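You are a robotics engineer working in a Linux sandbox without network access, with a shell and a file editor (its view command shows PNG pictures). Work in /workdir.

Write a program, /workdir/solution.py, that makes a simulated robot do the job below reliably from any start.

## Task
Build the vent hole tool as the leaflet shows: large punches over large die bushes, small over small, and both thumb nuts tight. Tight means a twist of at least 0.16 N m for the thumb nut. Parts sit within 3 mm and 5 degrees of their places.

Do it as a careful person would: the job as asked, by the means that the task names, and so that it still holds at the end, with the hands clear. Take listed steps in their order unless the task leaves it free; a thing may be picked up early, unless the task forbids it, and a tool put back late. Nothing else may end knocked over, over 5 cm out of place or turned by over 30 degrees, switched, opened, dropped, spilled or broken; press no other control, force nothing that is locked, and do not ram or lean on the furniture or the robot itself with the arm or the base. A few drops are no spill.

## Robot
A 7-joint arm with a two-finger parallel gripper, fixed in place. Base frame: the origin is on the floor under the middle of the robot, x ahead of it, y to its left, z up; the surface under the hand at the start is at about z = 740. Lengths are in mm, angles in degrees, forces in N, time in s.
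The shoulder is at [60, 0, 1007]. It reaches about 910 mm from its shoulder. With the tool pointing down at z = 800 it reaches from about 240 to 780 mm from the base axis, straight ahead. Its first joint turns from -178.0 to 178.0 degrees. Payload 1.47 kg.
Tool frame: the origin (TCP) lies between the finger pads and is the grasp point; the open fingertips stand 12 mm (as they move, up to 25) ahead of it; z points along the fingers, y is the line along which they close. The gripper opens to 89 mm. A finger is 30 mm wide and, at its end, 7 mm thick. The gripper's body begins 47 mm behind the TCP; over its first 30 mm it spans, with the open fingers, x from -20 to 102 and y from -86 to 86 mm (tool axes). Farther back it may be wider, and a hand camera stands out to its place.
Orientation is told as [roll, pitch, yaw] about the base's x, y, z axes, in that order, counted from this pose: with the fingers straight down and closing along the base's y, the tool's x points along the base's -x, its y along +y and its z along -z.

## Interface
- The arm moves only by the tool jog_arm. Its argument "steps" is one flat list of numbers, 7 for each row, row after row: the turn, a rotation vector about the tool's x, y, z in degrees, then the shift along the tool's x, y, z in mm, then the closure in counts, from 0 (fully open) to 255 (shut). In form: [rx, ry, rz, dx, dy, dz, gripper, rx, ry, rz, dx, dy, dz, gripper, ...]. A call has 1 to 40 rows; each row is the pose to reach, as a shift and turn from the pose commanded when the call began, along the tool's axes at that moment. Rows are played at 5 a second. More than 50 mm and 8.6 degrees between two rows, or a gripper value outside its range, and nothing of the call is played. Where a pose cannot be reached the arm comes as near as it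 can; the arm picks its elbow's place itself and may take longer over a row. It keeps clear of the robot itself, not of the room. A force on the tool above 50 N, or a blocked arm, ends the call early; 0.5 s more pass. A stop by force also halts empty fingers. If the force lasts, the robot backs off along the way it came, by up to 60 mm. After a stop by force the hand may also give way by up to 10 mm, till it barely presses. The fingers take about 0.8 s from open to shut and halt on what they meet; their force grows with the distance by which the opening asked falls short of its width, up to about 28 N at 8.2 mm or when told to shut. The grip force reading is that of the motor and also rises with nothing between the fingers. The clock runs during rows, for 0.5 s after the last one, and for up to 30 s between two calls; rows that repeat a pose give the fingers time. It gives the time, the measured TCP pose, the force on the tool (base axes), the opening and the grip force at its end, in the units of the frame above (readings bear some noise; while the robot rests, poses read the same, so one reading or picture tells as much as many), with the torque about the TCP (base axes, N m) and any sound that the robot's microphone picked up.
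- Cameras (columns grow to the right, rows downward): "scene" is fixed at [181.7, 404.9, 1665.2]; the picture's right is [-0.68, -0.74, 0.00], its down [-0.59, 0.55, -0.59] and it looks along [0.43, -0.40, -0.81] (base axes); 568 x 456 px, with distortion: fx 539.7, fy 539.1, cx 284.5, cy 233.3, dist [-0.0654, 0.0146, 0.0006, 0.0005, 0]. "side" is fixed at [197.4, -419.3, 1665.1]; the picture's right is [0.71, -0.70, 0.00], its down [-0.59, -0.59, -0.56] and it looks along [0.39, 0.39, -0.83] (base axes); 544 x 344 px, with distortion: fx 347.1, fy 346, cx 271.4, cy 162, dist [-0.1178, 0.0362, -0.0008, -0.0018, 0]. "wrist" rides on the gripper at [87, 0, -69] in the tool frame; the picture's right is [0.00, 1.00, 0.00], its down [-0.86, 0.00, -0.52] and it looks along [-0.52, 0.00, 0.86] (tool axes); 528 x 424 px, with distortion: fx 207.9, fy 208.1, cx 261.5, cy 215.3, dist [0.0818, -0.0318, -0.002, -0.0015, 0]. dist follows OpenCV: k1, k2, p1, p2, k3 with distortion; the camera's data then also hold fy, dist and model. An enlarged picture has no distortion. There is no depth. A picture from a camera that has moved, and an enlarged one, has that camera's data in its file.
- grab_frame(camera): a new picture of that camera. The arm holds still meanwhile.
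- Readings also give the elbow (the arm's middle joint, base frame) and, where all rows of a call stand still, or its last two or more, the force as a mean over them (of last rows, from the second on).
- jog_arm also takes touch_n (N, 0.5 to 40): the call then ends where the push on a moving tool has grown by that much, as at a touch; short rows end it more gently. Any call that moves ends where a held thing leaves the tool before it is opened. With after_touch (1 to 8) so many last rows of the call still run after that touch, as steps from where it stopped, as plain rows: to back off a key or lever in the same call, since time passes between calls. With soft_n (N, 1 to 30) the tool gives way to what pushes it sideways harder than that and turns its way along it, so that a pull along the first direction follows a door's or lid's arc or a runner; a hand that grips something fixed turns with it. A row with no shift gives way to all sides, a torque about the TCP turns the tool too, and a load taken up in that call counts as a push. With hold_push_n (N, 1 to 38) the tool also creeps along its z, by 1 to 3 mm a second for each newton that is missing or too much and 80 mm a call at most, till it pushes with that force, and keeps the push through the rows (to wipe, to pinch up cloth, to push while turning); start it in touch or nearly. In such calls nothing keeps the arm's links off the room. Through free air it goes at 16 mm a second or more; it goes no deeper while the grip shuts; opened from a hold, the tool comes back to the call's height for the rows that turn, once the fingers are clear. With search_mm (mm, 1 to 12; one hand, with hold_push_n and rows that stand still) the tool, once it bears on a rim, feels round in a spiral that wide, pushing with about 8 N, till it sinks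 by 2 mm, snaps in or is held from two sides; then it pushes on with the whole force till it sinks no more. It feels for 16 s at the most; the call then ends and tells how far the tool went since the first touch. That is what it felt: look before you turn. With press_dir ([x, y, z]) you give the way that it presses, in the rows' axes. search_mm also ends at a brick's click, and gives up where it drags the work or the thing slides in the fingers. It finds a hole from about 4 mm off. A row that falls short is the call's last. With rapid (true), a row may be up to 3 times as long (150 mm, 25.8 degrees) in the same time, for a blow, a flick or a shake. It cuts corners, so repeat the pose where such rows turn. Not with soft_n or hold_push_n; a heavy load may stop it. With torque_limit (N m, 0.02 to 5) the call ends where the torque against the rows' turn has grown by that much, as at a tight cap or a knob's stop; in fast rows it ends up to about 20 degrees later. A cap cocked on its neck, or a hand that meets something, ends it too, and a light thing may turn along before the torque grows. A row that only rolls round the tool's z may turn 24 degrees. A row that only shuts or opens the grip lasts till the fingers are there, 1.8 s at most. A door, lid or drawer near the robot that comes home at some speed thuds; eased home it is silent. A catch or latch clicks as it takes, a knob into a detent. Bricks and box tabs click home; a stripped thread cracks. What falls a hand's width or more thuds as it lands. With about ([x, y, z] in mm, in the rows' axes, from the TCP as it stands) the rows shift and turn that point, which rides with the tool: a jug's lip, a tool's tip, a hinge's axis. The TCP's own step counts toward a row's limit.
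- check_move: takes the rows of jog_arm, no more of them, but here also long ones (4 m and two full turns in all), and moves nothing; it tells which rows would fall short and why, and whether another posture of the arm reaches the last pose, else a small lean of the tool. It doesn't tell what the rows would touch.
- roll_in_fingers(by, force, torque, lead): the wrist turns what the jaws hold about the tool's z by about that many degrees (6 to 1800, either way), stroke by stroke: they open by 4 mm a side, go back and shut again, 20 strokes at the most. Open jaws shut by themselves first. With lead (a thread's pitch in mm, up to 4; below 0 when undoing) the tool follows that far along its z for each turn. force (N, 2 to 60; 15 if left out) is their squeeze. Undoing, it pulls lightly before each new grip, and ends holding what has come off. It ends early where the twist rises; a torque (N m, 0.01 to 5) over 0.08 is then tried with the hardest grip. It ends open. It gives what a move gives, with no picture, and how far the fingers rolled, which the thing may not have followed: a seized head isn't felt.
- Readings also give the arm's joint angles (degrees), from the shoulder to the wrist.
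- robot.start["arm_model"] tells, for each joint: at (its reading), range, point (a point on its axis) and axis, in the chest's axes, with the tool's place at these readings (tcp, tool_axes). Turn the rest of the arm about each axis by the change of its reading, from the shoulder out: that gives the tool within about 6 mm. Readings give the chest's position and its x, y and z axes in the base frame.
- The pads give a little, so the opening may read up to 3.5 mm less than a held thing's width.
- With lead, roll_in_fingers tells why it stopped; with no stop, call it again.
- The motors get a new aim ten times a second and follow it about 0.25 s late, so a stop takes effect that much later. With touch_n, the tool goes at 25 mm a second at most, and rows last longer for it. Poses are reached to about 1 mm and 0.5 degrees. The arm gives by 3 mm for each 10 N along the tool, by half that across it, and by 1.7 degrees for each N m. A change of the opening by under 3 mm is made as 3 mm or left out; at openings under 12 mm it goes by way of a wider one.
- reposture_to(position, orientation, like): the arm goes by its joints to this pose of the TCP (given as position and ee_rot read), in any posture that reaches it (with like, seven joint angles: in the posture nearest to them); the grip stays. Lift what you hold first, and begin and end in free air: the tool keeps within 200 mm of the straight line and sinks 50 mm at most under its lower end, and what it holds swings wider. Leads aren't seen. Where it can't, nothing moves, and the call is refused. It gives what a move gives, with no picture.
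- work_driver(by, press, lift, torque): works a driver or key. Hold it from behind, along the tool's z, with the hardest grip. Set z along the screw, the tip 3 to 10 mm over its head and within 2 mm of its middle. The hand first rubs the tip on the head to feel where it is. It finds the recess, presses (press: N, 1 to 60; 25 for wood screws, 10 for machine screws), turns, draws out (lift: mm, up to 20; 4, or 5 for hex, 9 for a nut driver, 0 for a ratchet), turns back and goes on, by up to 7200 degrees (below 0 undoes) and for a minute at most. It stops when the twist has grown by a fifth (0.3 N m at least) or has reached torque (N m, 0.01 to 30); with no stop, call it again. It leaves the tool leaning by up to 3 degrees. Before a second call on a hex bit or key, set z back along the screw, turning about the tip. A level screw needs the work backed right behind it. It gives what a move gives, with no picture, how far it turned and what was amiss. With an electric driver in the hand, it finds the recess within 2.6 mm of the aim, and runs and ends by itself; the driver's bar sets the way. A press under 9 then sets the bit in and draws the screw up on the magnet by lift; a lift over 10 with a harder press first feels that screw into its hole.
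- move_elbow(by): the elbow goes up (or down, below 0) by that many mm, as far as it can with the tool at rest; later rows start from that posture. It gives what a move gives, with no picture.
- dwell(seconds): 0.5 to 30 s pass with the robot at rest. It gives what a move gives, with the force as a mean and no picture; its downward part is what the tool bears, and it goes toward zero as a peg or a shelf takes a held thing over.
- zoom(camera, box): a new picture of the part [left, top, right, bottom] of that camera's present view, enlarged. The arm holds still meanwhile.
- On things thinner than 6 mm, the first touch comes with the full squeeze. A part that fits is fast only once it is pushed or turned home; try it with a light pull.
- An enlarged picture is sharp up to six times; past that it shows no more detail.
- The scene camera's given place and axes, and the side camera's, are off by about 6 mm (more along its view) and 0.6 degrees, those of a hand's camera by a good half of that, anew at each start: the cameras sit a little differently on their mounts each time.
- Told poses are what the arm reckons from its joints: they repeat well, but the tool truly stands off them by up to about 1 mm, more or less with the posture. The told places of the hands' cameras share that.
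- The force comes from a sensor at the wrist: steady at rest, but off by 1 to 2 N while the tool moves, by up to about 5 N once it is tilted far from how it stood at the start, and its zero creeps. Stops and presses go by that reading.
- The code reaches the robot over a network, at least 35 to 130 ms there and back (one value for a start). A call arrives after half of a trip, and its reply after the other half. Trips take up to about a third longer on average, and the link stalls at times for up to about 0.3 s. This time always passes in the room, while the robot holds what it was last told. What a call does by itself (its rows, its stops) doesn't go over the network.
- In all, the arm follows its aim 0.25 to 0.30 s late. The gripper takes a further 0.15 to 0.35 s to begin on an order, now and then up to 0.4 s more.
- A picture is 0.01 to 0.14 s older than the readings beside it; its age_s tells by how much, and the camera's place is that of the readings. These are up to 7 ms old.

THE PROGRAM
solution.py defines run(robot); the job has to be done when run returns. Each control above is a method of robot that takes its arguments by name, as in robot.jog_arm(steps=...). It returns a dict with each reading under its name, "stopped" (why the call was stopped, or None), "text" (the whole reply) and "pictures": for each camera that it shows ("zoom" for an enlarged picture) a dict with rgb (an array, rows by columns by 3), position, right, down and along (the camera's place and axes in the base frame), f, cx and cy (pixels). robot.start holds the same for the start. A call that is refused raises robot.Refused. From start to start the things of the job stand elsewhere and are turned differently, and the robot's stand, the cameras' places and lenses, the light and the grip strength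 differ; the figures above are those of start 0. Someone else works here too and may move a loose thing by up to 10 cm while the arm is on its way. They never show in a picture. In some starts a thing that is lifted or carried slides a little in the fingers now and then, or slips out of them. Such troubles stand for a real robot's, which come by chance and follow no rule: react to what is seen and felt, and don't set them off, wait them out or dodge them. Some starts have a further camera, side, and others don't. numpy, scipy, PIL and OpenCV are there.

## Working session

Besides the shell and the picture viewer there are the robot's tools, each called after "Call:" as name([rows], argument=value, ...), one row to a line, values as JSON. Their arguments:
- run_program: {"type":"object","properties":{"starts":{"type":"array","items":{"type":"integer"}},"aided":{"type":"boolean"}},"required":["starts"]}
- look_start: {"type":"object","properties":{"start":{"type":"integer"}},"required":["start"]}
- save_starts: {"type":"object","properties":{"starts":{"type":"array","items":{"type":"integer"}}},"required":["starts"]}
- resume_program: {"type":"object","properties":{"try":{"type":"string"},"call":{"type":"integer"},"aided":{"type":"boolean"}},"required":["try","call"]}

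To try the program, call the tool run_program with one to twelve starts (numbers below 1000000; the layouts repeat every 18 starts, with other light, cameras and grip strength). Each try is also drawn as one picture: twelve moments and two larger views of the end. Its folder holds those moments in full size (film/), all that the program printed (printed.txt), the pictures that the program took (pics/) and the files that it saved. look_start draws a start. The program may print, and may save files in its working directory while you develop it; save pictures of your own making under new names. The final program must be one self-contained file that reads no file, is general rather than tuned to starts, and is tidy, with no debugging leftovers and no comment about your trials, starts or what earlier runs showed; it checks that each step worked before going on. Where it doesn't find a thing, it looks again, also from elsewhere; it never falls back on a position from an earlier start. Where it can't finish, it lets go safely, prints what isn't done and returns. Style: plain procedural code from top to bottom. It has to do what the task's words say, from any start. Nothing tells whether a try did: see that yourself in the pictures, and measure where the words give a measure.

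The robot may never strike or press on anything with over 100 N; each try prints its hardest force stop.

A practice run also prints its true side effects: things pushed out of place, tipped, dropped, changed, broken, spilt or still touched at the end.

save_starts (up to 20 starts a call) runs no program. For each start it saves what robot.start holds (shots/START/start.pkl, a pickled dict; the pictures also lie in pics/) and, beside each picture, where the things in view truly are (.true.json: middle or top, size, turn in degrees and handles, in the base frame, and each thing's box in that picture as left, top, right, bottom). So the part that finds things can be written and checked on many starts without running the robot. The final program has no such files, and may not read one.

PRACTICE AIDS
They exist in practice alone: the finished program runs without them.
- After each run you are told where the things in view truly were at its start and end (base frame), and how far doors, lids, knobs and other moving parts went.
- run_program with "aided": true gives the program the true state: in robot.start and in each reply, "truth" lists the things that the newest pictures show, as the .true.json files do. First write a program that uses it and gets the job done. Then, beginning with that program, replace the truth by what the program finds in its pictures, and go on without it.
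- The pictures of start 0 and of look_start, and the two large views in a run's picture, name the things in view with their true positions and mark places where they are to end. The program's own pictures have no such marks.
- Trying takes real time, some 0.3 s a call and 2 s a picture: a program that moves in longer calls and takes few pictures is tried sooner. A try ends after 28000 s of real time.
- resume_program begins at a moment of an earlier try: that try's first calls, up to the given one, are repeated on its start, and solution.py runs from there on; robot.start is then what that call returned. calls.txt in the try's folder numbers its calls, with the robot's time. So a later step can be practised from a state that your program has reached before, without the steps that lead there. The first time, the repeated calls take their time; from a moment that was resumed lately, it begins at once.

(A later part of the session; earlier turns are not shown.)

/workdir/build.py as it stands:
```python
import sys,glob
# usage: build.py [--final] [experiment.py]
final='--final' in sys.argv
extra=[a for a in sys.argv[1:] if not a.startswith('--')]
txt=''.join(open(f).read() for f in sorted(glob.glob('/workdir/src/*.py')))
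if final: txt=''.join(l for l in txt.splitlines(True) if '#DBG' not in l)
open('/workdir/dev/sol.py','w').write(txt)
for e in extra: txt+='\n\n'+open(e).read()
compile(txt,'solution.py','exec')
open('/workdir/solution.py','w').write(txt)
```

Call:
run_program(starts=[72,73,74,75,76,77,78,79,80,81,82,83])

```text
start 72: the program ran to its end; ended at 1067 s after 518 calls; force stops 0; side effects: none; picture: runs/034_start72/film.png
truly, at the start (base frame, mm): large die bush middle [786.0, 241.0, 751.0], turned 44.0 degrees; large spring sleeve middle [774.0, -383.0, 751.0], turned 3.0 degrees; large punch middle [821.0, -255.0, 760.0], turned 44.0 degrees; small die bush middle [632.0, 170.0, 751.0], turned -53.0 degrees; small spring sleeve middle [673.0, -29.0, 751.0], turned -71.0 degrees; small punch middle [775.0, 17.0, 760.0], turned -143.0 degrees; large die bush middle [691.0, 165.0, 751.0], turned -173.0 degrees; large spring sleeve middle [480.0, -143.0, 751.0], turned 90.0 degrees; large punch middle [670.0, -294.0, 760.0], turned -79.0 degrees; small die bush middle [496.0, 174.0, 751.0], turned -178.0 degrees; small spring sleeve middle [520.0, -239.0, 751.0], turned 44.0 degrees; small punch middle [510.0, -421.0, 760.0], turned 151.0 degrees; punch guide middle [639.0, 308.0, 746.0], turned -90.0 degrees; striker bar middle [726.0, 326.0, 745.0], turned -84.0 degrees; brass spacer middle [790.0, 110.0, 747.0], turned 129.0 degrees; buffer ring middle [696.0, -119.0, 744.0], turned -151.0 degrees
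truly, at the end (base frame, mm): large die bush middle [610.0, 100.0, 761.0], turned -65.0 degrees; large spring sleeve middle [610.0, 101.0, 796.0], turned -35.0 degrees; large punch middle [610.0, 100.0, 796.0], turned 3.0 degrees; small spring sleeve middle [609.0, 0.0, 796.0], turned 141.0 degrees; small punch middle [610.0, 66.0, 796.0], turned 148.0 degrees; large die bush middle [610.0, 34.0, 761.0], turned -127.0 degrees; large spring sleeve middle [610.0, 34.0, 796.0], turned -176.0 degrees; large punch middle [610.0, 34.0, 796.0], turned 6.0 degrees; small die bush middle [610.0, 66.0, 761.0], turned 78.0 degrees; small spring sleeve middle [610.0, 66.0, 796.0], turned 161.0 degrees; small punch middle [610.0, 0.0, 796.0], turned -114.0 degrees; punch guide middle [610.0, 50.0, 782.0], turned -90.0 degrees; striker bar middle [610.0, 50.0, 822.0], turned 90.0 degrees; brass spacer middle [610.0, -34.0, 769.0], turned 118.0 degrees; buffer ring middle [610.0, 134.0, 831.0], turned -127.0 degrees; brass spacer middle [610.0, 134.0, 769.0], turned -59.0 degrees
mem 327 built 20 surveys 1 t 1067.2

start 73: the program ran to its end; ended at 1011 s after 473 calls; force stops 0; side effects: none; picture: runs/034_start73/film.png
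truly, at the start (base frame, mm): large die bush middle [672.0, -47.0, 751.0], turned 34.0 degrees; large spring sleeve middle [412.0, -220.0, 751.0], turned 116.0 degrees; large punch middle [551.0, -299.0, 760.0], turned 79.0 degrees; small die bush middle [723.0, -57.0, 751.0], turned 70.0 degrees; small spring sleeve middle [486.0, -278.0, 751.0], turned 163.0 degrees; small punch middle [368.0, -463.0, 760.0], turned 154.0 degrees; large die bush middle [422.0, 377.0, 751.0], turned 160.0 degrees; large spring sleeve middle [540.0, -340.0, 751.0], turned 176.0 degrees; large punch middle [678.0, -140.0, 760.0], turned 149.0 degrees; small die bush middle [568.0, 384.0, 751.0], turned 119.0 degrees; small spring sleeve middle [617.0, -239.0, 751.0], turned 57.0 degrees; small punch middle [673.0, -194.0, 760.0], turned -33.0 degrees; punch guide middle [443.0, 182.0, 746.0], turned -157.0 degrees; striker bar middle [641.0, 187.0, 745.0], turned -85.0 degrees; brass spacer middle [755.0, -4.0, 747.0], turned -137.0 degrees; buffer ring middle [635.0, 11.0, 744.0], turned 48.0 degrees
truly, at the end (base frame, mm): large die bush middle [560.0, -66.0, 761.0], turned -22.0 degrees; large spring sleeve middle [560.0, 1.0, 796.0], turned 80.0 degrees; large punch middle [560.0, -66.0, 796.0], turned 50.0 degrees; small die bush middle [560.0, -100.0, 761.0], turned 164.0 degrees; small spring sleeve middle [560.0, -100.0, 796.0], turned -97.0 degrees; small punch middle [560.0, -100.0, 796.0], turned 158.0 degrees; large die bush middle [560.0, 0.0, 761.0], turned 23.0 degrees; large spring sleeve middle [560.0, -66.0, 796.0], turned 167.0 degrees; large punch middle [560.0, 0.0, 796.0], turned 102.0 degrees; small die bush middle [561.0, -34.0, 761.0], turned -19.0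 degrees; small spring sleeve middle [560.0, -33.0, 796.0], turned -9.0 degrees; small punch middle [560.0, -34.0, 796.0], turned -90.0 degrees; punch guide middle [560.0, -50.0, 782.0], turned -90.0 degrees; striker bar middle [560.0, -50.0, 822.0], turned -90.0 degrees; brass spacer middle [560.0, -134.0, 769.0], turned -172.0 degrees; buffer ring middle [560.0, 34.0, 831.0], turned 53.0 degrees
mem 317 built 20 surveys 2 t 1010.9

start 74: the program ran to its end; ended at 1016 s after 503 calls; force stops 0; side effects: none; picture: runs/034_start74/film.png
truly, at the start (base frame, mm): large die bush middle [763.0, 277.0, 751.0], turned 41.0 degrees; large spring sleeve middle [493.0, -98.0, 751.0], turned -160.0 degrees; large punch middle [560.0, -109.0, 760.0], turned -172.0 degrees; small die bush middle [523.0, 128.0, 751.0], turned 48.0 degrees; small spring sleeve middle [431.0, -426.0, 751.0], turned -70.0 degrees; small punch middle [749.0, -262.0, 760.0], turned 119.0 degrees; large die bush middle [513.0, 169.0, 751.0], turned -53.0 degrees; large spring sleeve middle [682.0, -164.0, 751.0], turned 153.0 degrees; large punch middle [784.0, -377.0, 760.0], turned 32.0 degrees; small die bush middle [474.0, 102.0, 751.0], turned 87.0 degrees; small spring sleeve middle [477.0, -179.0, 751.0], turned -106.0 degrees; small punch middle [657.0, -321.0, 760.0], turned -130.0 degrees; punch guide middle [623.0, 219.0, 746.0], turned -93.0 degrees; striker bar middle [714.0, 70.0, 745.0], turned 101.0 degrees; brass spacer middle [658.0, -237.0, 747.0], turned -69.0 degrees; buffer ring middle [662.0, -119.0, 744.0], turned 161.0 degrees
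truly, at the end (base frame, mm): large die bush middle [610.0, -116.0, 761.0], turned -40.0 degrees; large spring sleeve middle [610.0, -50.0, 796.0], turned 136.0 degrees; large punch middle [610.0, -116.0, 796.0], turned 140.0 degrees; small die bush middle [610.0, -84.0, 761.0], turned -49.0 degrees; small spring sleeve middle [610.0, -150.0, 796.0], turned 46.0 degrees; small punch middle [610.0, -84.0, 796.0], turned 72.0 degrees; large die bush middle [611.0, -50.0, 761.0], turned -163.0 degrees; large spring sleeve middle [610.0, -116.0, 796.0], turned 93.0 degrees; large punch middle [610.0, -50.0, 796.0], turned 0.0 degrees; small die bush middle [610.0, -150.0, 761.0], turned 172.0 degrees; small spring sleeve middle [610.0, -84.0, 796.0], turned 8.0 degrees; small punch middle [610.0, -150.0, 796.0], turned -154.0 degrees; punch guide middle [610.0, -100.0, 782.0], turned -90.0 degrees; striker bar middle [610.0, -100.0, 822.0], turned -90.0 degrees; brass spacer middle [610.0, -184.0, 769.0], turned -56.0 degrees; buffer ring middle [610.0, -184.0, 831.0], turned 165.0 degrees
mem 323 built 20 surveys 2 t 1016.1

start 75: the program ran to its end; ended at 1002 s after 480 calls; force stops 0; side effects: none; picture: runs/034_start75/film.png
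truly, at the start (base frame, mm): large die bush middle [740.0, 177.0, 751.0], turned 74.0 degrees; large spring sleeve middle [671.0, 17.0, 751.0], turned -25.0 degrees; large punch middle [682.0, 164.0, 760.0], turned 126.0 degrees; small die bush middle [584.0, 219.0, 751.0], turned 42.0 degrees; small spring sleeve middle [490.0, -391.0, 751.0], turned -91.0 degrees; small punch middle [505.0, -170.0, 760.0], turned -133.0 degrees; large die bush middle [692.0, 111.0, 751.0], turned -81.0 degrees; large spring sleeve middle [602.0, -183.0, 751.0], turned 97.0 degrees; large punch middle [642.0, -39.0, 760.0], turned -35.0 degrees; small die bush middle [828.0, 286.0, 751.0], turned -27.0 degrees; small spring sleeve middle [620.0, -126.0, 751.0], turned 80.0 degrees; small punch middle [558.0, -148.0, 760.0], turned 104.0 degrees; punch guide middle [471.0, -25.0, 746.0], turned 109.0 degrees; striker bar middle [503.0, 272.0, 745.0], turned -79.0 degrees; brass spacer middle [670.0, 395.0, 747.0], turned 41.0 degrees; buffer ring middle [436.0, 144.0, 744.0], turned 0.0 degrees
truly, at the end (base frame, mm): large die bush middle [560.0, 50.0, 761.0], turned -31.0 degrees; large spring sleeve middle [560.0, -16.0, 796.0], turned -93.0 degrees; large punch middle [560.0, 50.0, 796.0], turned 51.0 degrees; small die bush middle [560.0, -50.0, 761.0], turned 110.0 degrees; small spring sleeve middle [559.0, 17.0, 796.0], turned -117.0 degrees; small punch middle [560.0, -50.0, 796.0], turned -165.0 degrees; large die bush middle [560.0, -16.0, 761.0], turned -150.0 degrees; large spring sleeve middle [560.0, 51.0, 796.0], turned 32.0 degrees; large punch middle [559.0, -16.0, 796.0], turned -84.0 degrees; small die bush middle [560.0, 16.0, 761.0], turned -128.0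 degrees; small spring sleeve middle [560.0, -50.0, 796.0], turned 160.0 degrees; small punch middle [560.0, 16.0, 796.0], turned 75.0 degrees; punch guide middle [560.0, 0.0, 782.0], turned -90.0 degrees; striker bar middle [560.0, 0.0, 822.0], turned 90.0 degrees; buffer ring middle [560.0, 84.0, 831.0], turned -14.0 degrees; brass spacer middle [560.0, -84.0, 769.0], turned 133.0 degrees
mem 317 built 20 surveys 1 t 1001.7

start 76: the program ran to its end; ended at 1003 s after 488 calls; force stops 0; side effects: none; picture: runs/034_start76/film.png
truly, at the start (base frame, mm): large die bush middle [637.0, -12.0, 751.0], turned -79.0 degrees; large spring sleeve middle [574.0, -178.0, 751.0], turned -166.0 degrees; large punch middle [466.0, 46.0, 760.0], turned -124.0 degrees; small die bush middle [488.0, 193.0, 751.0], turned -179.0 degrees; small spring sleeve middle [698.0, 60.0, 751.0], turned -19.0 degrees; small punch middle [666.0, -219.0, 760.0], turned 23.0 degrees; large die bush middle [617.0, 305.0, 751.0], turned 74.0 degrees; large spring sleeve middle [503.0, -160.0, 751.0], turned -149.0 degrees; large punch middle [745.0, -52.0, 760.0], turned 168.0 degrees; small die bush middle [447.0, 186.0, 751.0], turned -10.0 degrees; small spring sleeve middle [508.0, -281.0, 751.0], turned -95.0 degrees; small punch middle [747.0, -176.0, 760.0], turned -87.0 degrees; punch guide middle [641.0, 158.0, 746.0], turned -96.0 degrees; striker bar middle [356.0, 197.0, 745.0], turned 87.0 degrees; brass spacer middle [744.0, 109.0, 747.0], turned -9.0 degrees; buffer ring middle [725.0, 165.0, 744.0], turned -169.0 degrees
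truly, at the end (base frame, mm): large die bush middle [560.0, 50.0, 761.0], turned -167.0 degrees; large spring sleeve middle [560.0, -15.0, 796.0], turned 145.0 degrees; large punch middle [560.0, -16.0, 796.0], turned 169.0 degrees; small die bush middle [560.0, -50.0, 761.0], turned -113.0 degrees; small spring sleeve middle [560.0, 17.0, 796.0], turned -115.0 degrees; small punch middle [560.0, -50.0, 796.0], turned 95.0 degrees; large die bush middle [559.0, -16.0, 761.0], turned -22.0 degrees; large spring sleeve middle [560.0, 50.0, 796.0], turned 163.0 degrees; large punch middle [560.0, 50.0, 796.0], turned 142.0 degrees; small die bush middle [560.0, 16.0, 761.0], turned -144.0 degrees; small spring sleeve middle [560.0, -50.0, 796.0], turned 3.0 degrees; small punch middle [560.0, 16.0, 796.0], turned -117.0 degrees; punch guide middle [560.0, 0.0, 782.0], turned -90.0 degrees; striker bar middle [560.0, 0.0, 822.0], turned 90.0 degrees; brass spacer middle [560.0, -84.0, 769.0], turned -64.0 degrees; buffer ring middle [560.0, 84.0, 831.0], turned 170.0 degrees
mem 327 built 20 surveys 2 t 1002.7

start 77: the program ran to its end; ended at 1103 s after 532 calls; force stops 0; side effects: none; picture: runs/034_start77/film.png
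truly, at the start (base frame, mm): large die bush middle [696.0, -141.0, 751.0], turned -76.0 degrees; large spring sleeve middle [743.0, -340.0, 751.0], turned 141.0 degrees; large punch middle [604.0, -150.0, 760.0], turned 123.0 degrees; small die bush middle [396.0, 52.0, 751.0], turned -90.0 degrees; small spring sleeve middle [583.0, -192.0, 751.0], turned -62.0 degrees; small punch middle [654.0, -83.0, 760.0], turned 174.0 degrees; large die bush middle [486.0, -110.0, 751.0], turned -72.0 degrees; large spring sleeve middle [580.0, -553.0, 751.0], turned 142.0 degrees; large punch middle [525.0, -184.0, 760.0], turned 0.0 degrees; small die bush middle [430.0, 179.0, 751.0], turned 177.0 degrees; small spring sleeve middle [633.0, -199.0, 751.0], turned 143.0 degrees; small punch middle [440.0, -456.0, 760.0], turned 152.0 degrees; punch guide middle [581.0, 298.0, 746.0], turned 85.0 degrees; striker bar middle [699.0, 71.0, 745.0], turned -92.0 degrees; brass spacer middle [364.0, 157.0, 747.0], turned 147.0 degrees; buffer ring middle [427.0, -102.0, 744.0], turned 2.0 degrees
truly, at the end (base frame, mm): large die bush middle [560.0, -66.0, 761.0], turned -123.0 degrees; large spring sleeve middle [560.0, -66.0, 796.0], turned 100.0 degrees; large punch middle [560.0, 0.0, 796.0], turned 71.0 degrees; small die bush middle [560.0, -34.0, 761.0], turned 178.0 degrees; small spring sleeve middle [560.0, -99.0, 796.0], turned -117.0 degrees; small punch middle [560.0, -34.0, 796.0], turned 115.0 degrees; large die bush middle [560.0, 0.0, 761.0], turned -163.0 degrees; large spring sleeve middle [560.0, 0.0, 796.0], turned 120.0 degrees; large punch middle [560.0, -66.0, 796.0], turned -61.0 degrees; small die bush middle [560.0, -100.0, 761.0], turned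 -125.0 degrees; small spring sleeve middle [560.0, -34.0, 796.0], turned 72.0 degrees; small punch middle [560.0, -100.0, 796.0], turned 150.0 degrees; punch guide middle [560.0, -50.0, 782.0], turned -90.0 degrees; striker bar middle [560.0, -50.0, 822.0], turned -90.0 degrees; brass spacer middle [560.0, 34.0, 769.0], turned 120.0 degrees; buffer ring middle [560.0, 34.0, 831.0], turned 24.0 degrees
mem 325 built 20 surveys 3 t 1102.7

start 78: the program ran to its end; ended at 1466 s after 792 calls; force stops 0; side effects: none; picture: runs/034_start78/film.png
truly, at the start (base frame, mm): large die bush middle [415.0, 306.0, 751.0], turned 28.0 degrees; large spring sleeve middle [762.0, -235.0, 751.0], turned -3.0 degrees; large punch middle [501.0, -272.0, 760.0], turned -67.0 degrees; small die bush middle [485.0, 541.0, 751.0], turned -63.0 degrees; small spring sleeve middle [630.0, 148.0, 751.0], turned 73.0 degrees; small punch middle [541.0, -171.0, 760.0], turned 0.0 degrees; large die bush middle [505.0, 208.0, 751.0], turned -155.0 degrees; large spring sleeve middle [605.0, -93.0, 751.0], turned -137.0 degrees; large punch middle [546.0, -342.0, 760.0], turned -125.0 degrees; small die bush middle [549.0, 278.0, 751.0], turned -157.0 degrees; small spring sleeve middle [553.0, -86.0, 751.0], turned -160.0 degrees; small punch middle [801.0, -280.0, 760.0], turned 144.0 degrees; punch guide middle [574.0, 425.0, 746.0], turned -78.0 degrees; striker bar middle [733.0, 442.0, 745.0], turned -81.0 degrees; brass spacer middle [627.0, -33.0, 747.0], turned 18.0 degrees; buffer ring middle [491.0, -58.0, 744.0], turned -93.0 degrees
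truly, at the end (base frame, mm): large die bush middle [560.0, 84.0, 761.0], turned 55.0 degrees; large spring sleeve middle [560.0, 149.0, 796.0], turned -61.0 degrees; large punch middle [560.0, 149.0, 796.0], turned -37.0 degrees; small die bush middle [560.0, 116.0, 761.0], turned 163.0 degrees; small spring sleeve middle [560.0, 49.0, 796.0], turned 141.0 degrees; small punch middle [560.0, 115.0, 796.0], turned 157.0 degrees; large die bush middle [561.0, 150.0, 761.0], turned 127.0 degrees; large spring sleeve middle [560.0, 83.0, 796.0], turned -50.0 degrees; small die bush middle [560.0, 50.0, 761.0], turned -97.0 degrees; small spring sleeve middle [560.0, 115.0, 796.0], turned 129.0 degrees; small punch middle [560.0, 49.0, 796.0], turned -136.0 degrees; punch guide middle [560.0, 99.0, 782.0], turned -90.0 degrees; striker bar middle [560.0, 100.0, 822.0], turned -90.0 degrees; brass spacer middle [560.0, 184.0, 769.0], turned 48.0 degrees; buffer ring middle [560.0, 184.0, 831.0], turned -78.0 degrees; brass spacer middle [560.0, 16.0, 769.0], turned -115.0 degrees
mem 333 built 20 surveys 6 t 1465.8

start 79: the program ran to its end; ended at 1082 s after 528 calls; force stops 0; side effects: none; picture: runs/034_start79/film.png
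truly, at the start (base frame, mm): large die bush middle [621.0, 188.0, 751.0], turned 0.0 degrees; large spring sleeve middle [442.0, 43.0, 751.0], turned 127.0 degrees; large punch middle [504.0, -315.0, 760.0], turned 68.0 degrees; small die bush middle [614.0, 300.0, 751.0], turned -42.0 degrees; small spring sleeve middle [399.0, -3.0, 751.0], turned -74.0 degrees; small punch middle [623.0, -248.0, 760.0], turned -50.0 degrees; large die bush middle [555.0, 54.0, 751.0], turned -128.0 degrees; large spring sleeve middle [557.0, -392.0, 751.0], turned -64.0 degrees; large punch middle [498.0, -161.0, 760.0], turned -113.0 degrees; small die bush middle [482.0, 38.0, 751.0], turned -179.0 degrees; small spring sleeve middle [725.0, -50.0, 751.0], turned 16.0 degrees; small punch middle [690.0, -52.0, 760.0], turned 163.0 degrees; punch guide middle [470.0, 449.0, 746.0], turned -75.0 degrees; striker bar middle [697.0, 363.0, 745.0], turned 108.0 degrees; brass spacer middle [551.0, 4.0, 747.0], turned -78.0 degrees; buffer ring middle [533.0, 200.0, 744.0], turned 110.0 degrees
truly, at the end (base frame, mm): large die bush middle [610.0, 34.0, 761.0], turned -3.0 degrees; large spring sleeve middle [610.0, 100.0, 796.0], turned 53.0 degrees; large punch middle [610.0, 34.0, 796.0], turned 42.0 degrees; small die bush middle [611.0, 0.0, 761.0], turned 19.0 degrees; small spring sleeve middle [611.0, 65.0, 796.0], turned -163.0 degrees; small punch middle [609.0, -1.0, 796.0], turned 26.0 degrees; large die bush middle [610.0, 100.0, 761.0], turned 143.0 degrees; large spring sleeve middle [610.0, 34.0, 796.0], turned -93.0 degrees; large punch middle [610.0, 100.0, 796.0], turned -153.0 degrees; small die bush middle [610.0, 66.0, 761.0], turned 95.0 degrees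; small spring sleeve middle [610.0, 0.0, 796.0], turned 88.0 degrees; small punch middle [610.0, 65.0, 796.0], turned -118.0 degrees; punch guide middle [610.0, 50.0, 782.0], turned -90.0 degrees; striker bar middle [610.0, 50.0, 822.0], turned 90.0 degrees; brass spacer middle [610.0, 134.0, 769.0], turned -62.0 degrees; buffer ring middle [610.0, 134.0, 831.0], turned 102.0 degrees
mem 316 built 20 surveys 3 t 1082.4

start 80: the program ran to its end; ended at 1007 s after 478 calls; force stops 0; side effects: none; picture: runs/034_start80/film.png
truly, at the start (base frame, mm): large die bush middle [507.0, 307.0, 751.0], turned 175.0 degrees; large spring sleeve middle [443.0, 152.0, 751.0], turned -40.0 degrees; large punch middle [635.0, 306.0, 760.0], turned -151.0 degrees; small die bush middle [645.0, 398.0, 751.0], turned 178.0 degrees; small spring sleeve middle [631.0, 196.0, 751.0], turned -150.0 degrees; small punch middle [687.0, 308.0, 760.0], turned 40.0 degrees; large die bush middle [725.0, 547.0, 751.0], turned -171.0 degrees; large spring sleeve middle [770.0, 40.0, 751.0], turned 20.0 degrees; large punch middle [729.0, -24.0, 760.0], turned -102.0 degrees; small die bush middle [528.0, 732.0, 751.0], turned -155.0 degrees; small spring sleeve middle [495.0, 33.0, 751.0], turned -30.0 degrees; small punch middle [536.0, 8.0, 760.0], turned -117.0 degrees; punch guide middle [456.0, 534.0, 746.0], turned -102.0 degrees; striker bar middle [602.0, 605.0, 745.0], turned -90.0 degrees; brass spacer middle [616.0, 116.0, 747.0], turned 14.0 degrees; buffer ring middle [658.0, 239.0, 744.0], turned -73.0 degrees
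truly, at the end (base frame, mm): large die bush middle [560.0, 284.0, 761.0], turned -99.0 degrees; large spring sleeve middle [560.0, 284.0, 796.0], turned 14.0 degrees; large punch middle [560.0, 350.0, 796.0], turned 120.0 degrees; small die bush middle [560.0, 250.0, 761.0], turned -126.0 degrees; small spring sleeve middle [560.0, 250.0, 796.0], turned -87.0 degrees; small punch middle [560.0, 316.0, 796.0], turned 88.0 degrees; large die bush middle [560.0, 350.0, 761.0], turned 61.0 degrees; large spring sleeve middle [560.0, 350.0, 796.0], turned -51.0 degrees; large punch middle [560.0, 284.0, 796.0], turned -40.0 degrees; small die bush middle [560.0, 316.0, 761.0], turned 64.0 degrees; small spring sleeve middle [560.0, 316.0, 796.0], turned -124.0 degrees; small punch middle [560.0, 250.0, 796.0], turned -58.0 degrees; punch guide middle [560.0, 300.0, 782.0], turned -90.0 degrees; striker bar middle [560.0, 300.0, 822.0], turned -90.0 degrees; brass spacer middle [560.0, 216.0, 769.0], turned 20.0 degrees; buffer ring middle [560.0, 216.0, 831.0], turned -72.0 degrees
mem 311 built 20 surveys 1 t 1006.9

start 81: the program ran to its end; ended at 1053 s after 507 calls; force stops 0; side effects: none; picture: runs/034_start81/film.png
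truly, at the start (base frame, mm): large die bush middle [594.0, 20.0, 751.0], turned -65.0 degrees; large spring sleeve middle [627.0, 157.0, 751.0], turned 114.0 degrees; large punch middle [388.0, -253.0, 760.0], turned -167.0 degrees; small die bush middle [405.0, 264.0, 751.0], turned -145.0 degrees; small spring sleeve middle [794.0, -118.0, 751.0], turned -132.0 degrees; small punch middle [489.0, -270.0, 760.0], turned -117.0 degrees; large die bush middle [426.0, 580.0, 751.0], turned 149.0 degrees; large spring sleeve middle [556.0, 62.0, 751.0], turned 90.0 degrees; large punch middle [677.0, 194.0, 760.0], turned 149.0 degrees; small die bush middle [484.0, 421.0, 751.0], turned -146.0 degrees; small spring sleeve middle [524.0, -71.0, 751.0], turned 64.0 degrees; small punch middle [515.0, 59.0, 760.0], turned -167.0 degrees; punch guide middle [589.0, 553.0, 746.0], turned -76.0 degrees; striker bar middle [725.0, 462.0, 745.0], turned -76.0 degrees; brass spacer middle [438.0, 196.0, 747.0], turned -11.0 degrees; buffer ring middle [808.0, -72.0, 744.0], turned 41.0 degrees
truly, at the end (base frame, mm): large die bush middle [560.0, 184.0, 761.0], turned -13.0 degrees; large spring sleeve middle [559.0, 183.0, 796.0], turned 174.0 degrees; large punch middle [560.0, 183.0, 796.0], turned -69.0 degrees; small die bush middle [560.0, 216.0, 761.0], turned 97.0 degrees; small spring sleeve middle [559.0, 149.0, 796.0], turned -62.0 degrees; small punch middle [560.0, 216.0, 796.0], turned -10.0 degrees; large die bush middle [560.0, 250.0, 761.0], turned 1.0 degrees; large spring sleeve middle [560.0, 250.0, 796.0], turned 98.0 degrees; large punch middle [560.0, 250.0, 796.0], turned 72.0 degrees; small spring sleeve middle [560.0, 216.0, 796.0], turned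 162.0 degrees; small punch middle [560.0, 149.0, 796.0], turned -122.0 degrees; punch guide middle [560.0, 200.0, 782.0], turned -90.0 degrees; striker bar middle [560.0, 200.0, 822.0], turned -90.0 degrees; brass spacer middle [560.0, 284.0, 769.0], turned -6.0 degrees; buffer ring middle [560.0, 116.0, 831.0], turned 51.0 degrees; brass spacer middle [560.0, 116.0, 769.0], turned 119.0 degrees
mem 318 built 20 surveys 1 t 1052.5

start 82: the program ran to its end; ended at 1063 s after 520 calls; force stops 0; side effects: none; picture: runs/034_start82/film.png
truly, at the start (base frame, mm): large die bush middle [614.0, 277.0, 751.0], turned -95.0 degrees; large spring sleeve middle [574.0, -102.0, 751.0], turned -14.0 degrees; large punch middle [552.0, 2.0, 760.0], turned 113.0 degrees; small die bush middle [348.0, 589.0, 751.0], turned 115.0 degrees; small spring sleeve middle [629.0, 176.0, 751.0], turned -42.0 degrees; small punch middle [672.0, 5.0, 760.0], turned 173.0 degrees; large die bush middle [615.0, 604.0, 751.0], turned -143.0 degrees; large spring sleeve middle [521.0, -214.0, 751.0], turned -161.0 degrees; large punch middle [563.0, -222.0, 760.0], turned -147.0 degrees; small die bush middle [475.0, 408.0, 751.0], turned 17.0 degrees; small spring sleeve middle [556.0, 39.0, 751.0], turned 3.0 degrees; small punch middle [529.0, -112.0, 760.0], turned 3.0 degrees; punch guide middle [609.0, 465.0, 746.0], turned -98.0 degrees; striker bar middle [718.0, 434.0, 745.0], turned -114.0 degrees; brass spacer middle [375.0, 531.0, 747.0], turned -156.0 degrees; buffer ring middle [495.0, -75.0, 744.0], turned -103.0 degrees
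truly, at the end (base frame, mm): large die bush middle [561.0, 184.0, 761.0], turned -54.0 degrees; large spring sleeve middle [560.0, 184.0, 796.0], turned 65.0 degrees; large punch middle [560.0, 184.0, 796.0], turned -178.0 degrees; small die bush middle [560.0, 150.0, 761.0], turned 140.0 degrees; small spring sleeve middle [560.0, 150.0, 796.0], turned -22.0 degrees; small punch middle [560.0, 216.0, 796.0], turned -113.0 degrees; large die bush middle [560.0, 250.0, 761.0], turned 72.0 degrees; large spring sleeve middle [560.0, 250.0, 796.0], turned 149.0 degrees; large punch middle [560.0, 250.0, 796.0], turned 177.0 degrees; small die bush middle [560.0, 216.0, 761.0], turned -73.0 degrees; small spring sleeve middle [560.0, 216.0, 796.0], turned 36.0 degrees; small punch middle [560.0, 150.0, 796.0], turned 69.0 degrees; punch guide middle [560.0, 200.0, 782.0], turned -90.0 degrees; striker bar middle [560.0, 200.0, 822.0], turned -90.0 degrees; brass spacer middle [560.0, 116.0, 769.0], turned 157.0 degrees; buffer ring middle [560.0, 116.0, 831.0], turned -80.0 degrees
mem 323 built 20 surveys 2 t 1063.5

start 83: the program ran to its end; ended at 1297 s after 683 calls; force stops 0; side effects: none; picture: runs/034_start83/film.png
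truly, at the start (base frame, mm): large die bush middle [500.0, 378.0, 751.0], turned 171.0 degrees; large spring sleeve middle [710.0, -1.0, 751.0], turned 164.0 degrees; large punch middle [519.0, -112.0, 760.0], turned 99.0 degrees; small die bush middle [554.0, 28.0, 751.0], turned 157.0 degrees; small spring sleeve middle [741.0, -55.0, 751.0], turned 160.0 degrees; small punch middle [805.0, -163.0, 760.0], turned 20.0 degrees; large die bush middle [762.0, 171.0, 751.0], turned 129.0 degrees; large spring sleeve middle [785.0, -53.0, 751.0], turned 10.0 degrees; large punch middle [565.0, -375.0, 760.0], turned -164.0 degrees; small die bush middle [638.0, 168.0, 751.0], turned -65.0 degrees; small spring sleeve middle [616.0, -101.0, 751.0], turned -57.0 degrees; small punch middle [709.0, 46.0, 760.0], turned 98.0 degrees; punch guide middle [576.0, 432.0, 746.0], turned 86.0 degrees; striker bar middle [799.0, 397.0, 745.0], turned -75.0 degrees; brass spacer middle [601.0, 242.0, 747.0], turned 95.0 degrees; buffer ring middle [664.0, 57.0, 744.0], turned 154.0 degrees
truly, at the end (base frame, mm): large die bush middle [610.0, 34.0, 761.0], turned -170.0 degrees; large spring sleeve middle [610.0, 34.0, 796.0], turned -121.0 degrees; large punch middle [610.0, 34.0, 796.0], turned 172.0 degrees; small die bush middle [610.0, 66.0, 761.0], turned 71.0 degrees; small spring sleeve middle [610.0, 66.0, 796.0], turned -83.0 degrees; small punch middle [610.0, 66.0, 796.0], turned 107.0 degrees; large die bush middle [610.0, 100.0, 761.0], turned -177.0 degrees; large spring sleeve middle [610.0, 100.0, 796.0], turned -53.0 degrees; large punch middle [611.0, 100.0, 796.0], turned -59.0 degrees; small die bush middle [610.0, 0.0, 761.0], turned -96.0 degrees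; small spring sleeve middle [610.0, 0.0, 796.0], turned 81.0 degrees; small punch middle [611.0, 0.0, 796.0], turned 154.0 degrees; punch guide middle [610.0, 50.0, 782.0], turned -90.0 degrees; striker bar middle [610.0, 49.0, 822.0], turned -90.0 degrees; brass spacer middle [610.0, -34.0, 769.0], turned 73.0 degrees; buffer ring middle [610.0, -34.0, 831.0], turned 156.0 degrees
mem 331 built 20 surveys 5 t 1297.3
```

```bash
cd /workdir; python3 - <<'EOF'
from PIL import Image
im=Image.open('runs/034_start72/film.png'); print(im.size)
import glob
print(Image.open(sorted(glob.glob('runs/034_start72/film/*'))[-1]).size)
EOF
grep -h " roll" runs/034_start7[238]/dbg.txt | cut -c1-200; grep -H "stop:\|TROUBLE\|refused\|sound\|travel short" runs/034_*/dbg.txt | cut -c10-130
```

```text
(1280, 1000)
(640, 400)
 770.5   roll 1060.0 7 None [610.4, -33.8, 868.6] [0.0, 0.4, -0.2] .0, 0.0], [0.0, 0.0, 1.0]] | fingers rolled: 1060.0 | strokes: 7
 832.6   roll 930.0 6 None [610.2, -34.2, 864.9] [0.2, 0.4, -0.3] 1.0, 0.0], [0.0, 0.0, 1.0]] | fingers rolled: 930.0 | strokes: 6
 858.5   roll 147.0 3 the twist at the wrist rose to the torque asked for [609.9, -34.1, 864.8] [0.1, -0.1, -0.1] stopped: the twist at the wrist rose to the torque asked for
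 871.0   roll 1.0 2 the twist at the wrist rose to the torque asked for [610.1, -33.9, 864.7] [-0.1, -0.1, -0.2] stopped: the twist at the wrist rose to the torque asked for
 961.6   roll 1090.0 7 None [609.9, 133.9, 867.0] [-0.3, -0.2, -0.3] .0, 0.0], [0.0, 0.0, 1.0]] | fingers rolled: 1090.0 | strokes: 7
1024.2   roll 900.0 6 None [609.7, 134.1, 864.0] [0.0, 0.0, -0.3] 1.0, 0.0], [0.0, 0.0, 1.0]] | fingers rolled: 900.0 | strokes: 6
1048.4   roll 133.0 3 the twist at the wrist rose to the torque asked for [609.6, 133.4, 862.9] [0.2, 0.1, -0.4] stopped: the twist at the wrist rose to the torque asked for
1060.9   roll 1.0 2 the twist at the wrist rose to the torque asked for [609.6, 133.1, 862.8] [-0.1, 0.0, -0.4] stopped: the twist at the wrist rose to the torque asked for
 679.1   roll 1060.0 7 None [560.7, -134.2, 868.9] [-0.9, 0.4, 0.5] .0, 0.0], [0.0, 0.0, 1.0]] | fingers rolled: 1060.0 | strokes: 7
 740.1   roll 900.0 6 None [560.4, -134.3, 865.3] [-1.2, 0.4, 0.6] 1.0, 0.0], [0.0, 0.0, 1.0]] | fingers rolled: 900.0 | strokes: 6
 774.2   roll 182.0 4 the twist at the wrist rose to the torque asked for [559.9, -134.1, 862.8] [-0.9, 0.0, 0.5] stopped: the twist at the wrist rose to the torque asked for
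 785.8   roll 1.0 2 the twist at the wrist rose to the torque asked for [560.3, -133.9, 862.7] [-0.8, 0.1, 0.8] stopped: the twist at the wrist rose to the torque asked for
 897.4   roll 1060.0 7 None [560.3, 34.1, 867.7] [-0.8, -0.1, 0.6] .0, 0.0], [0.0, 0.0, 1.0]] | fingers rolled: 1060.0 | strokes: 7
 959.8   roll 900.0 6 None [560.9, 34.1, 864.8] [-0.8, 0.4, 0.5] 1.0, 0.0], [0.0, 0.0, 1.0]] | fingers rolled: 900.0 | strokes: 6
 992.4   roll 183.0 4 the twist at the wrist rose to the torque asked for [560.6, 34.1, 863.9] [-0.9, 0.4, 0.4] stopped: the twist at the wrist rose to the torque asked for
1004.7   roll 1.0 2 the twist at the wrist rose to the torque asked for [560.7, 34.1, 863.4] [-0.8, 0.7, 0.6] stopped: the twist at the wrist rose to the torque asked for
1111.8   roll 1050.0 7 None [560.6, 16.0, 867.8] [-0.3, -0.3, 0.1] .0, 0.0], [0.0, 0.0, 1.0]] | fingers rolled: 1050.0 | strokes: 7
1175.0   roll 910.0 6 None [560.4, 16.2, 863.7] [-0.1, -0.1, 0.1] 1.0, 0.0], [0.0, 0.0, 1.0]] | fingers rolled: 910.0 | strokes: 6
1209.0   roll 182.0 4 the twist at the wrist rose to the torque asked for [560.6, 16.3, 862.5] [-0.5, -0.2, 0.1] stopped: the twist at the wrist rose to the torque asked for
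1221.7   roll 1.0 2 the twist at the wrist rose to the torque asked for [561.0, 16.3, 862.5] [-0.4, -0.2, 0.1] stopped: the twist at the wrist rose to the torque asked for
1350.5   roll 1090.0 7 None [560.6, 184.3, 867.4] [-0.6, -0.2, 0.2] .0, 0.0], [0.0, 0.0, 1.0]] | fingers rolled: 1090.0 | strokes: 7
1412.5   roll 880.0 6 None [560.5, 184.8, 865.2] [-0.6, -0.4, 0.3] 1.0, 0.0], [0.0, 0.0, 1.0]] | fingers rolled: 880.0 | strokes: 6
1446.8   roll 182.0 4 the twist at the wrist rose to the torque asked for [560.2, 184.5, 863.8] [-0.8, -0.3, 0.1] stopped: the twist at the wrist rose to the torque asked for
1459.3   roll 1.0 2 the twist at the wrist rose to the torque asked for [560.7, 184.5, 863.0] [-0.8, -0.5, 0.2] stopped: the twist at the wrist rose to the torque asked for
start76/dbg.txt: 137.1    stop: stopped in row 11: the held thing left the tool; the commanded pose is now the measured o
start76/dbg.txt: 137.1    sound: None 1, 0.0], [-0.0001, 1.0, 0.0], [0.0, 0.0, 1.0]] | heard: thud | stopped in row 11: t
start77/dbg.txt: 206.8    stop: stopped in row 7: the held thing left the tool; the commanded pose is now the measured on
start77/dbg.txt: 690.5    stop: stopped in row 1: the held thing left the tool; the commanded pose is now the measured on
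start78/dbg.txt: 258.2    stop: stopped in row 10: the held thing left the tool; the commanded pose is now the measured o
start78/dbg.txt: 258.2    sound: None 01, 0.0], [0.0001, 1.0, 0.0], [0.0, 0.0, 1.0]] | heard: thud | stopped in row 10: t
start78/dbg.txt: 534.3    stop: stopped in row 12: the held thing left the tool; the commanded pose is now the measured o
start78/dbg.txt: 534.3    sound: None ], [0.0001, 1.0, -0.0001], [0.0, 0.0001, 1.0]] | heard: thud | stopped in row 12: t
start78/dbg.txt: 817.5    stop: stopped in row 10: the held thing left the tool; the commanded pose is now the measured o
start78/dbg.txt: 817.5    sound: None 0.0], [0.0, 1.0, 0.0001], [0.0, -0.0001, 1.0]] | heard: thud | stopped in row 10: t
start78/dbg.txt:1240.0    stop: stopped in row 1: the held thing left the tool; the commanded pose is now the measured on
start79/dbg.txt: 209.6    stop: stopped in row 5: the held thing left the tool; the commanded pose is now the measured on
start79/dbg.txt: 251.2    stop: stopped in row 5: the held thing left the tool; the commanded pose is now the measured on
start82/dbg.txt:  68.3    stop: stopped in row 11: the held thing left the tool; the commanded pose is now the measured o
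start83/dbg.txt: 240.3    stop: stopped in row 21: the held thing left the tool; the commanded pose is now the measured o
start83/dbg.txt: 240.3    sound: None , 0.0, 0.0], [0.0, 1.0, 0.0], [0.0, 0.0, 1.0]] | heard: thud | stopped in row 21: t
start83/dbg.txt: 465.0    stop: stopped in row 14: the held thing left the tool; the commanded pose is now the measured o
start83/dbg.txt: 465.0    sound: None [0.0, 1.0, 0.0001], [0.0, -0.0001, 1.0]] | heard: thud, thud | stopped in row 14: t
start83/dbg.txt: 600.6    stop: stopped in row 5: the held thing left the tool; the commanded pose is now the measured on
start83/dbg.txt: 711.0    stop: stopped in row 6: the held thing left the tool; the commanded pose is now the measured on
start83/dbg.txt: 711.0    sound: None 0, 0.0, 0.0], [0.0, 1.0, 0.0], [0.0, 0.0, 1.0]] | heard: thud | stopped in row 6: t
```

View /workdir/runs/034_start78/film.png

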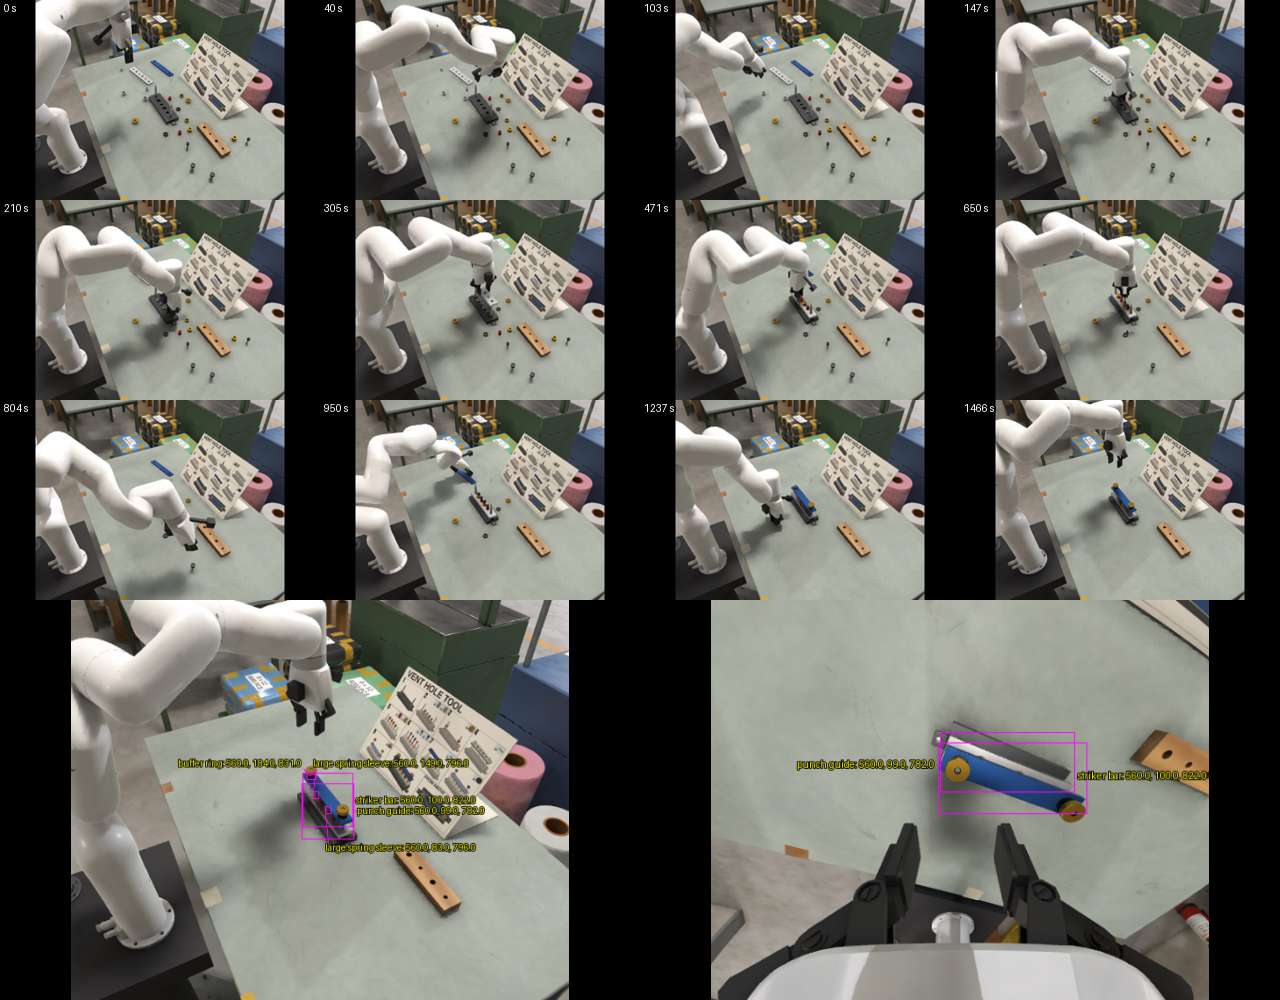

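```bash
cd /workdir; rm -rf runs/00* runs/01[0-3]*/pics; python3 build.py dev/wrap.py dev/inject.py
```

```text
(no output)
```

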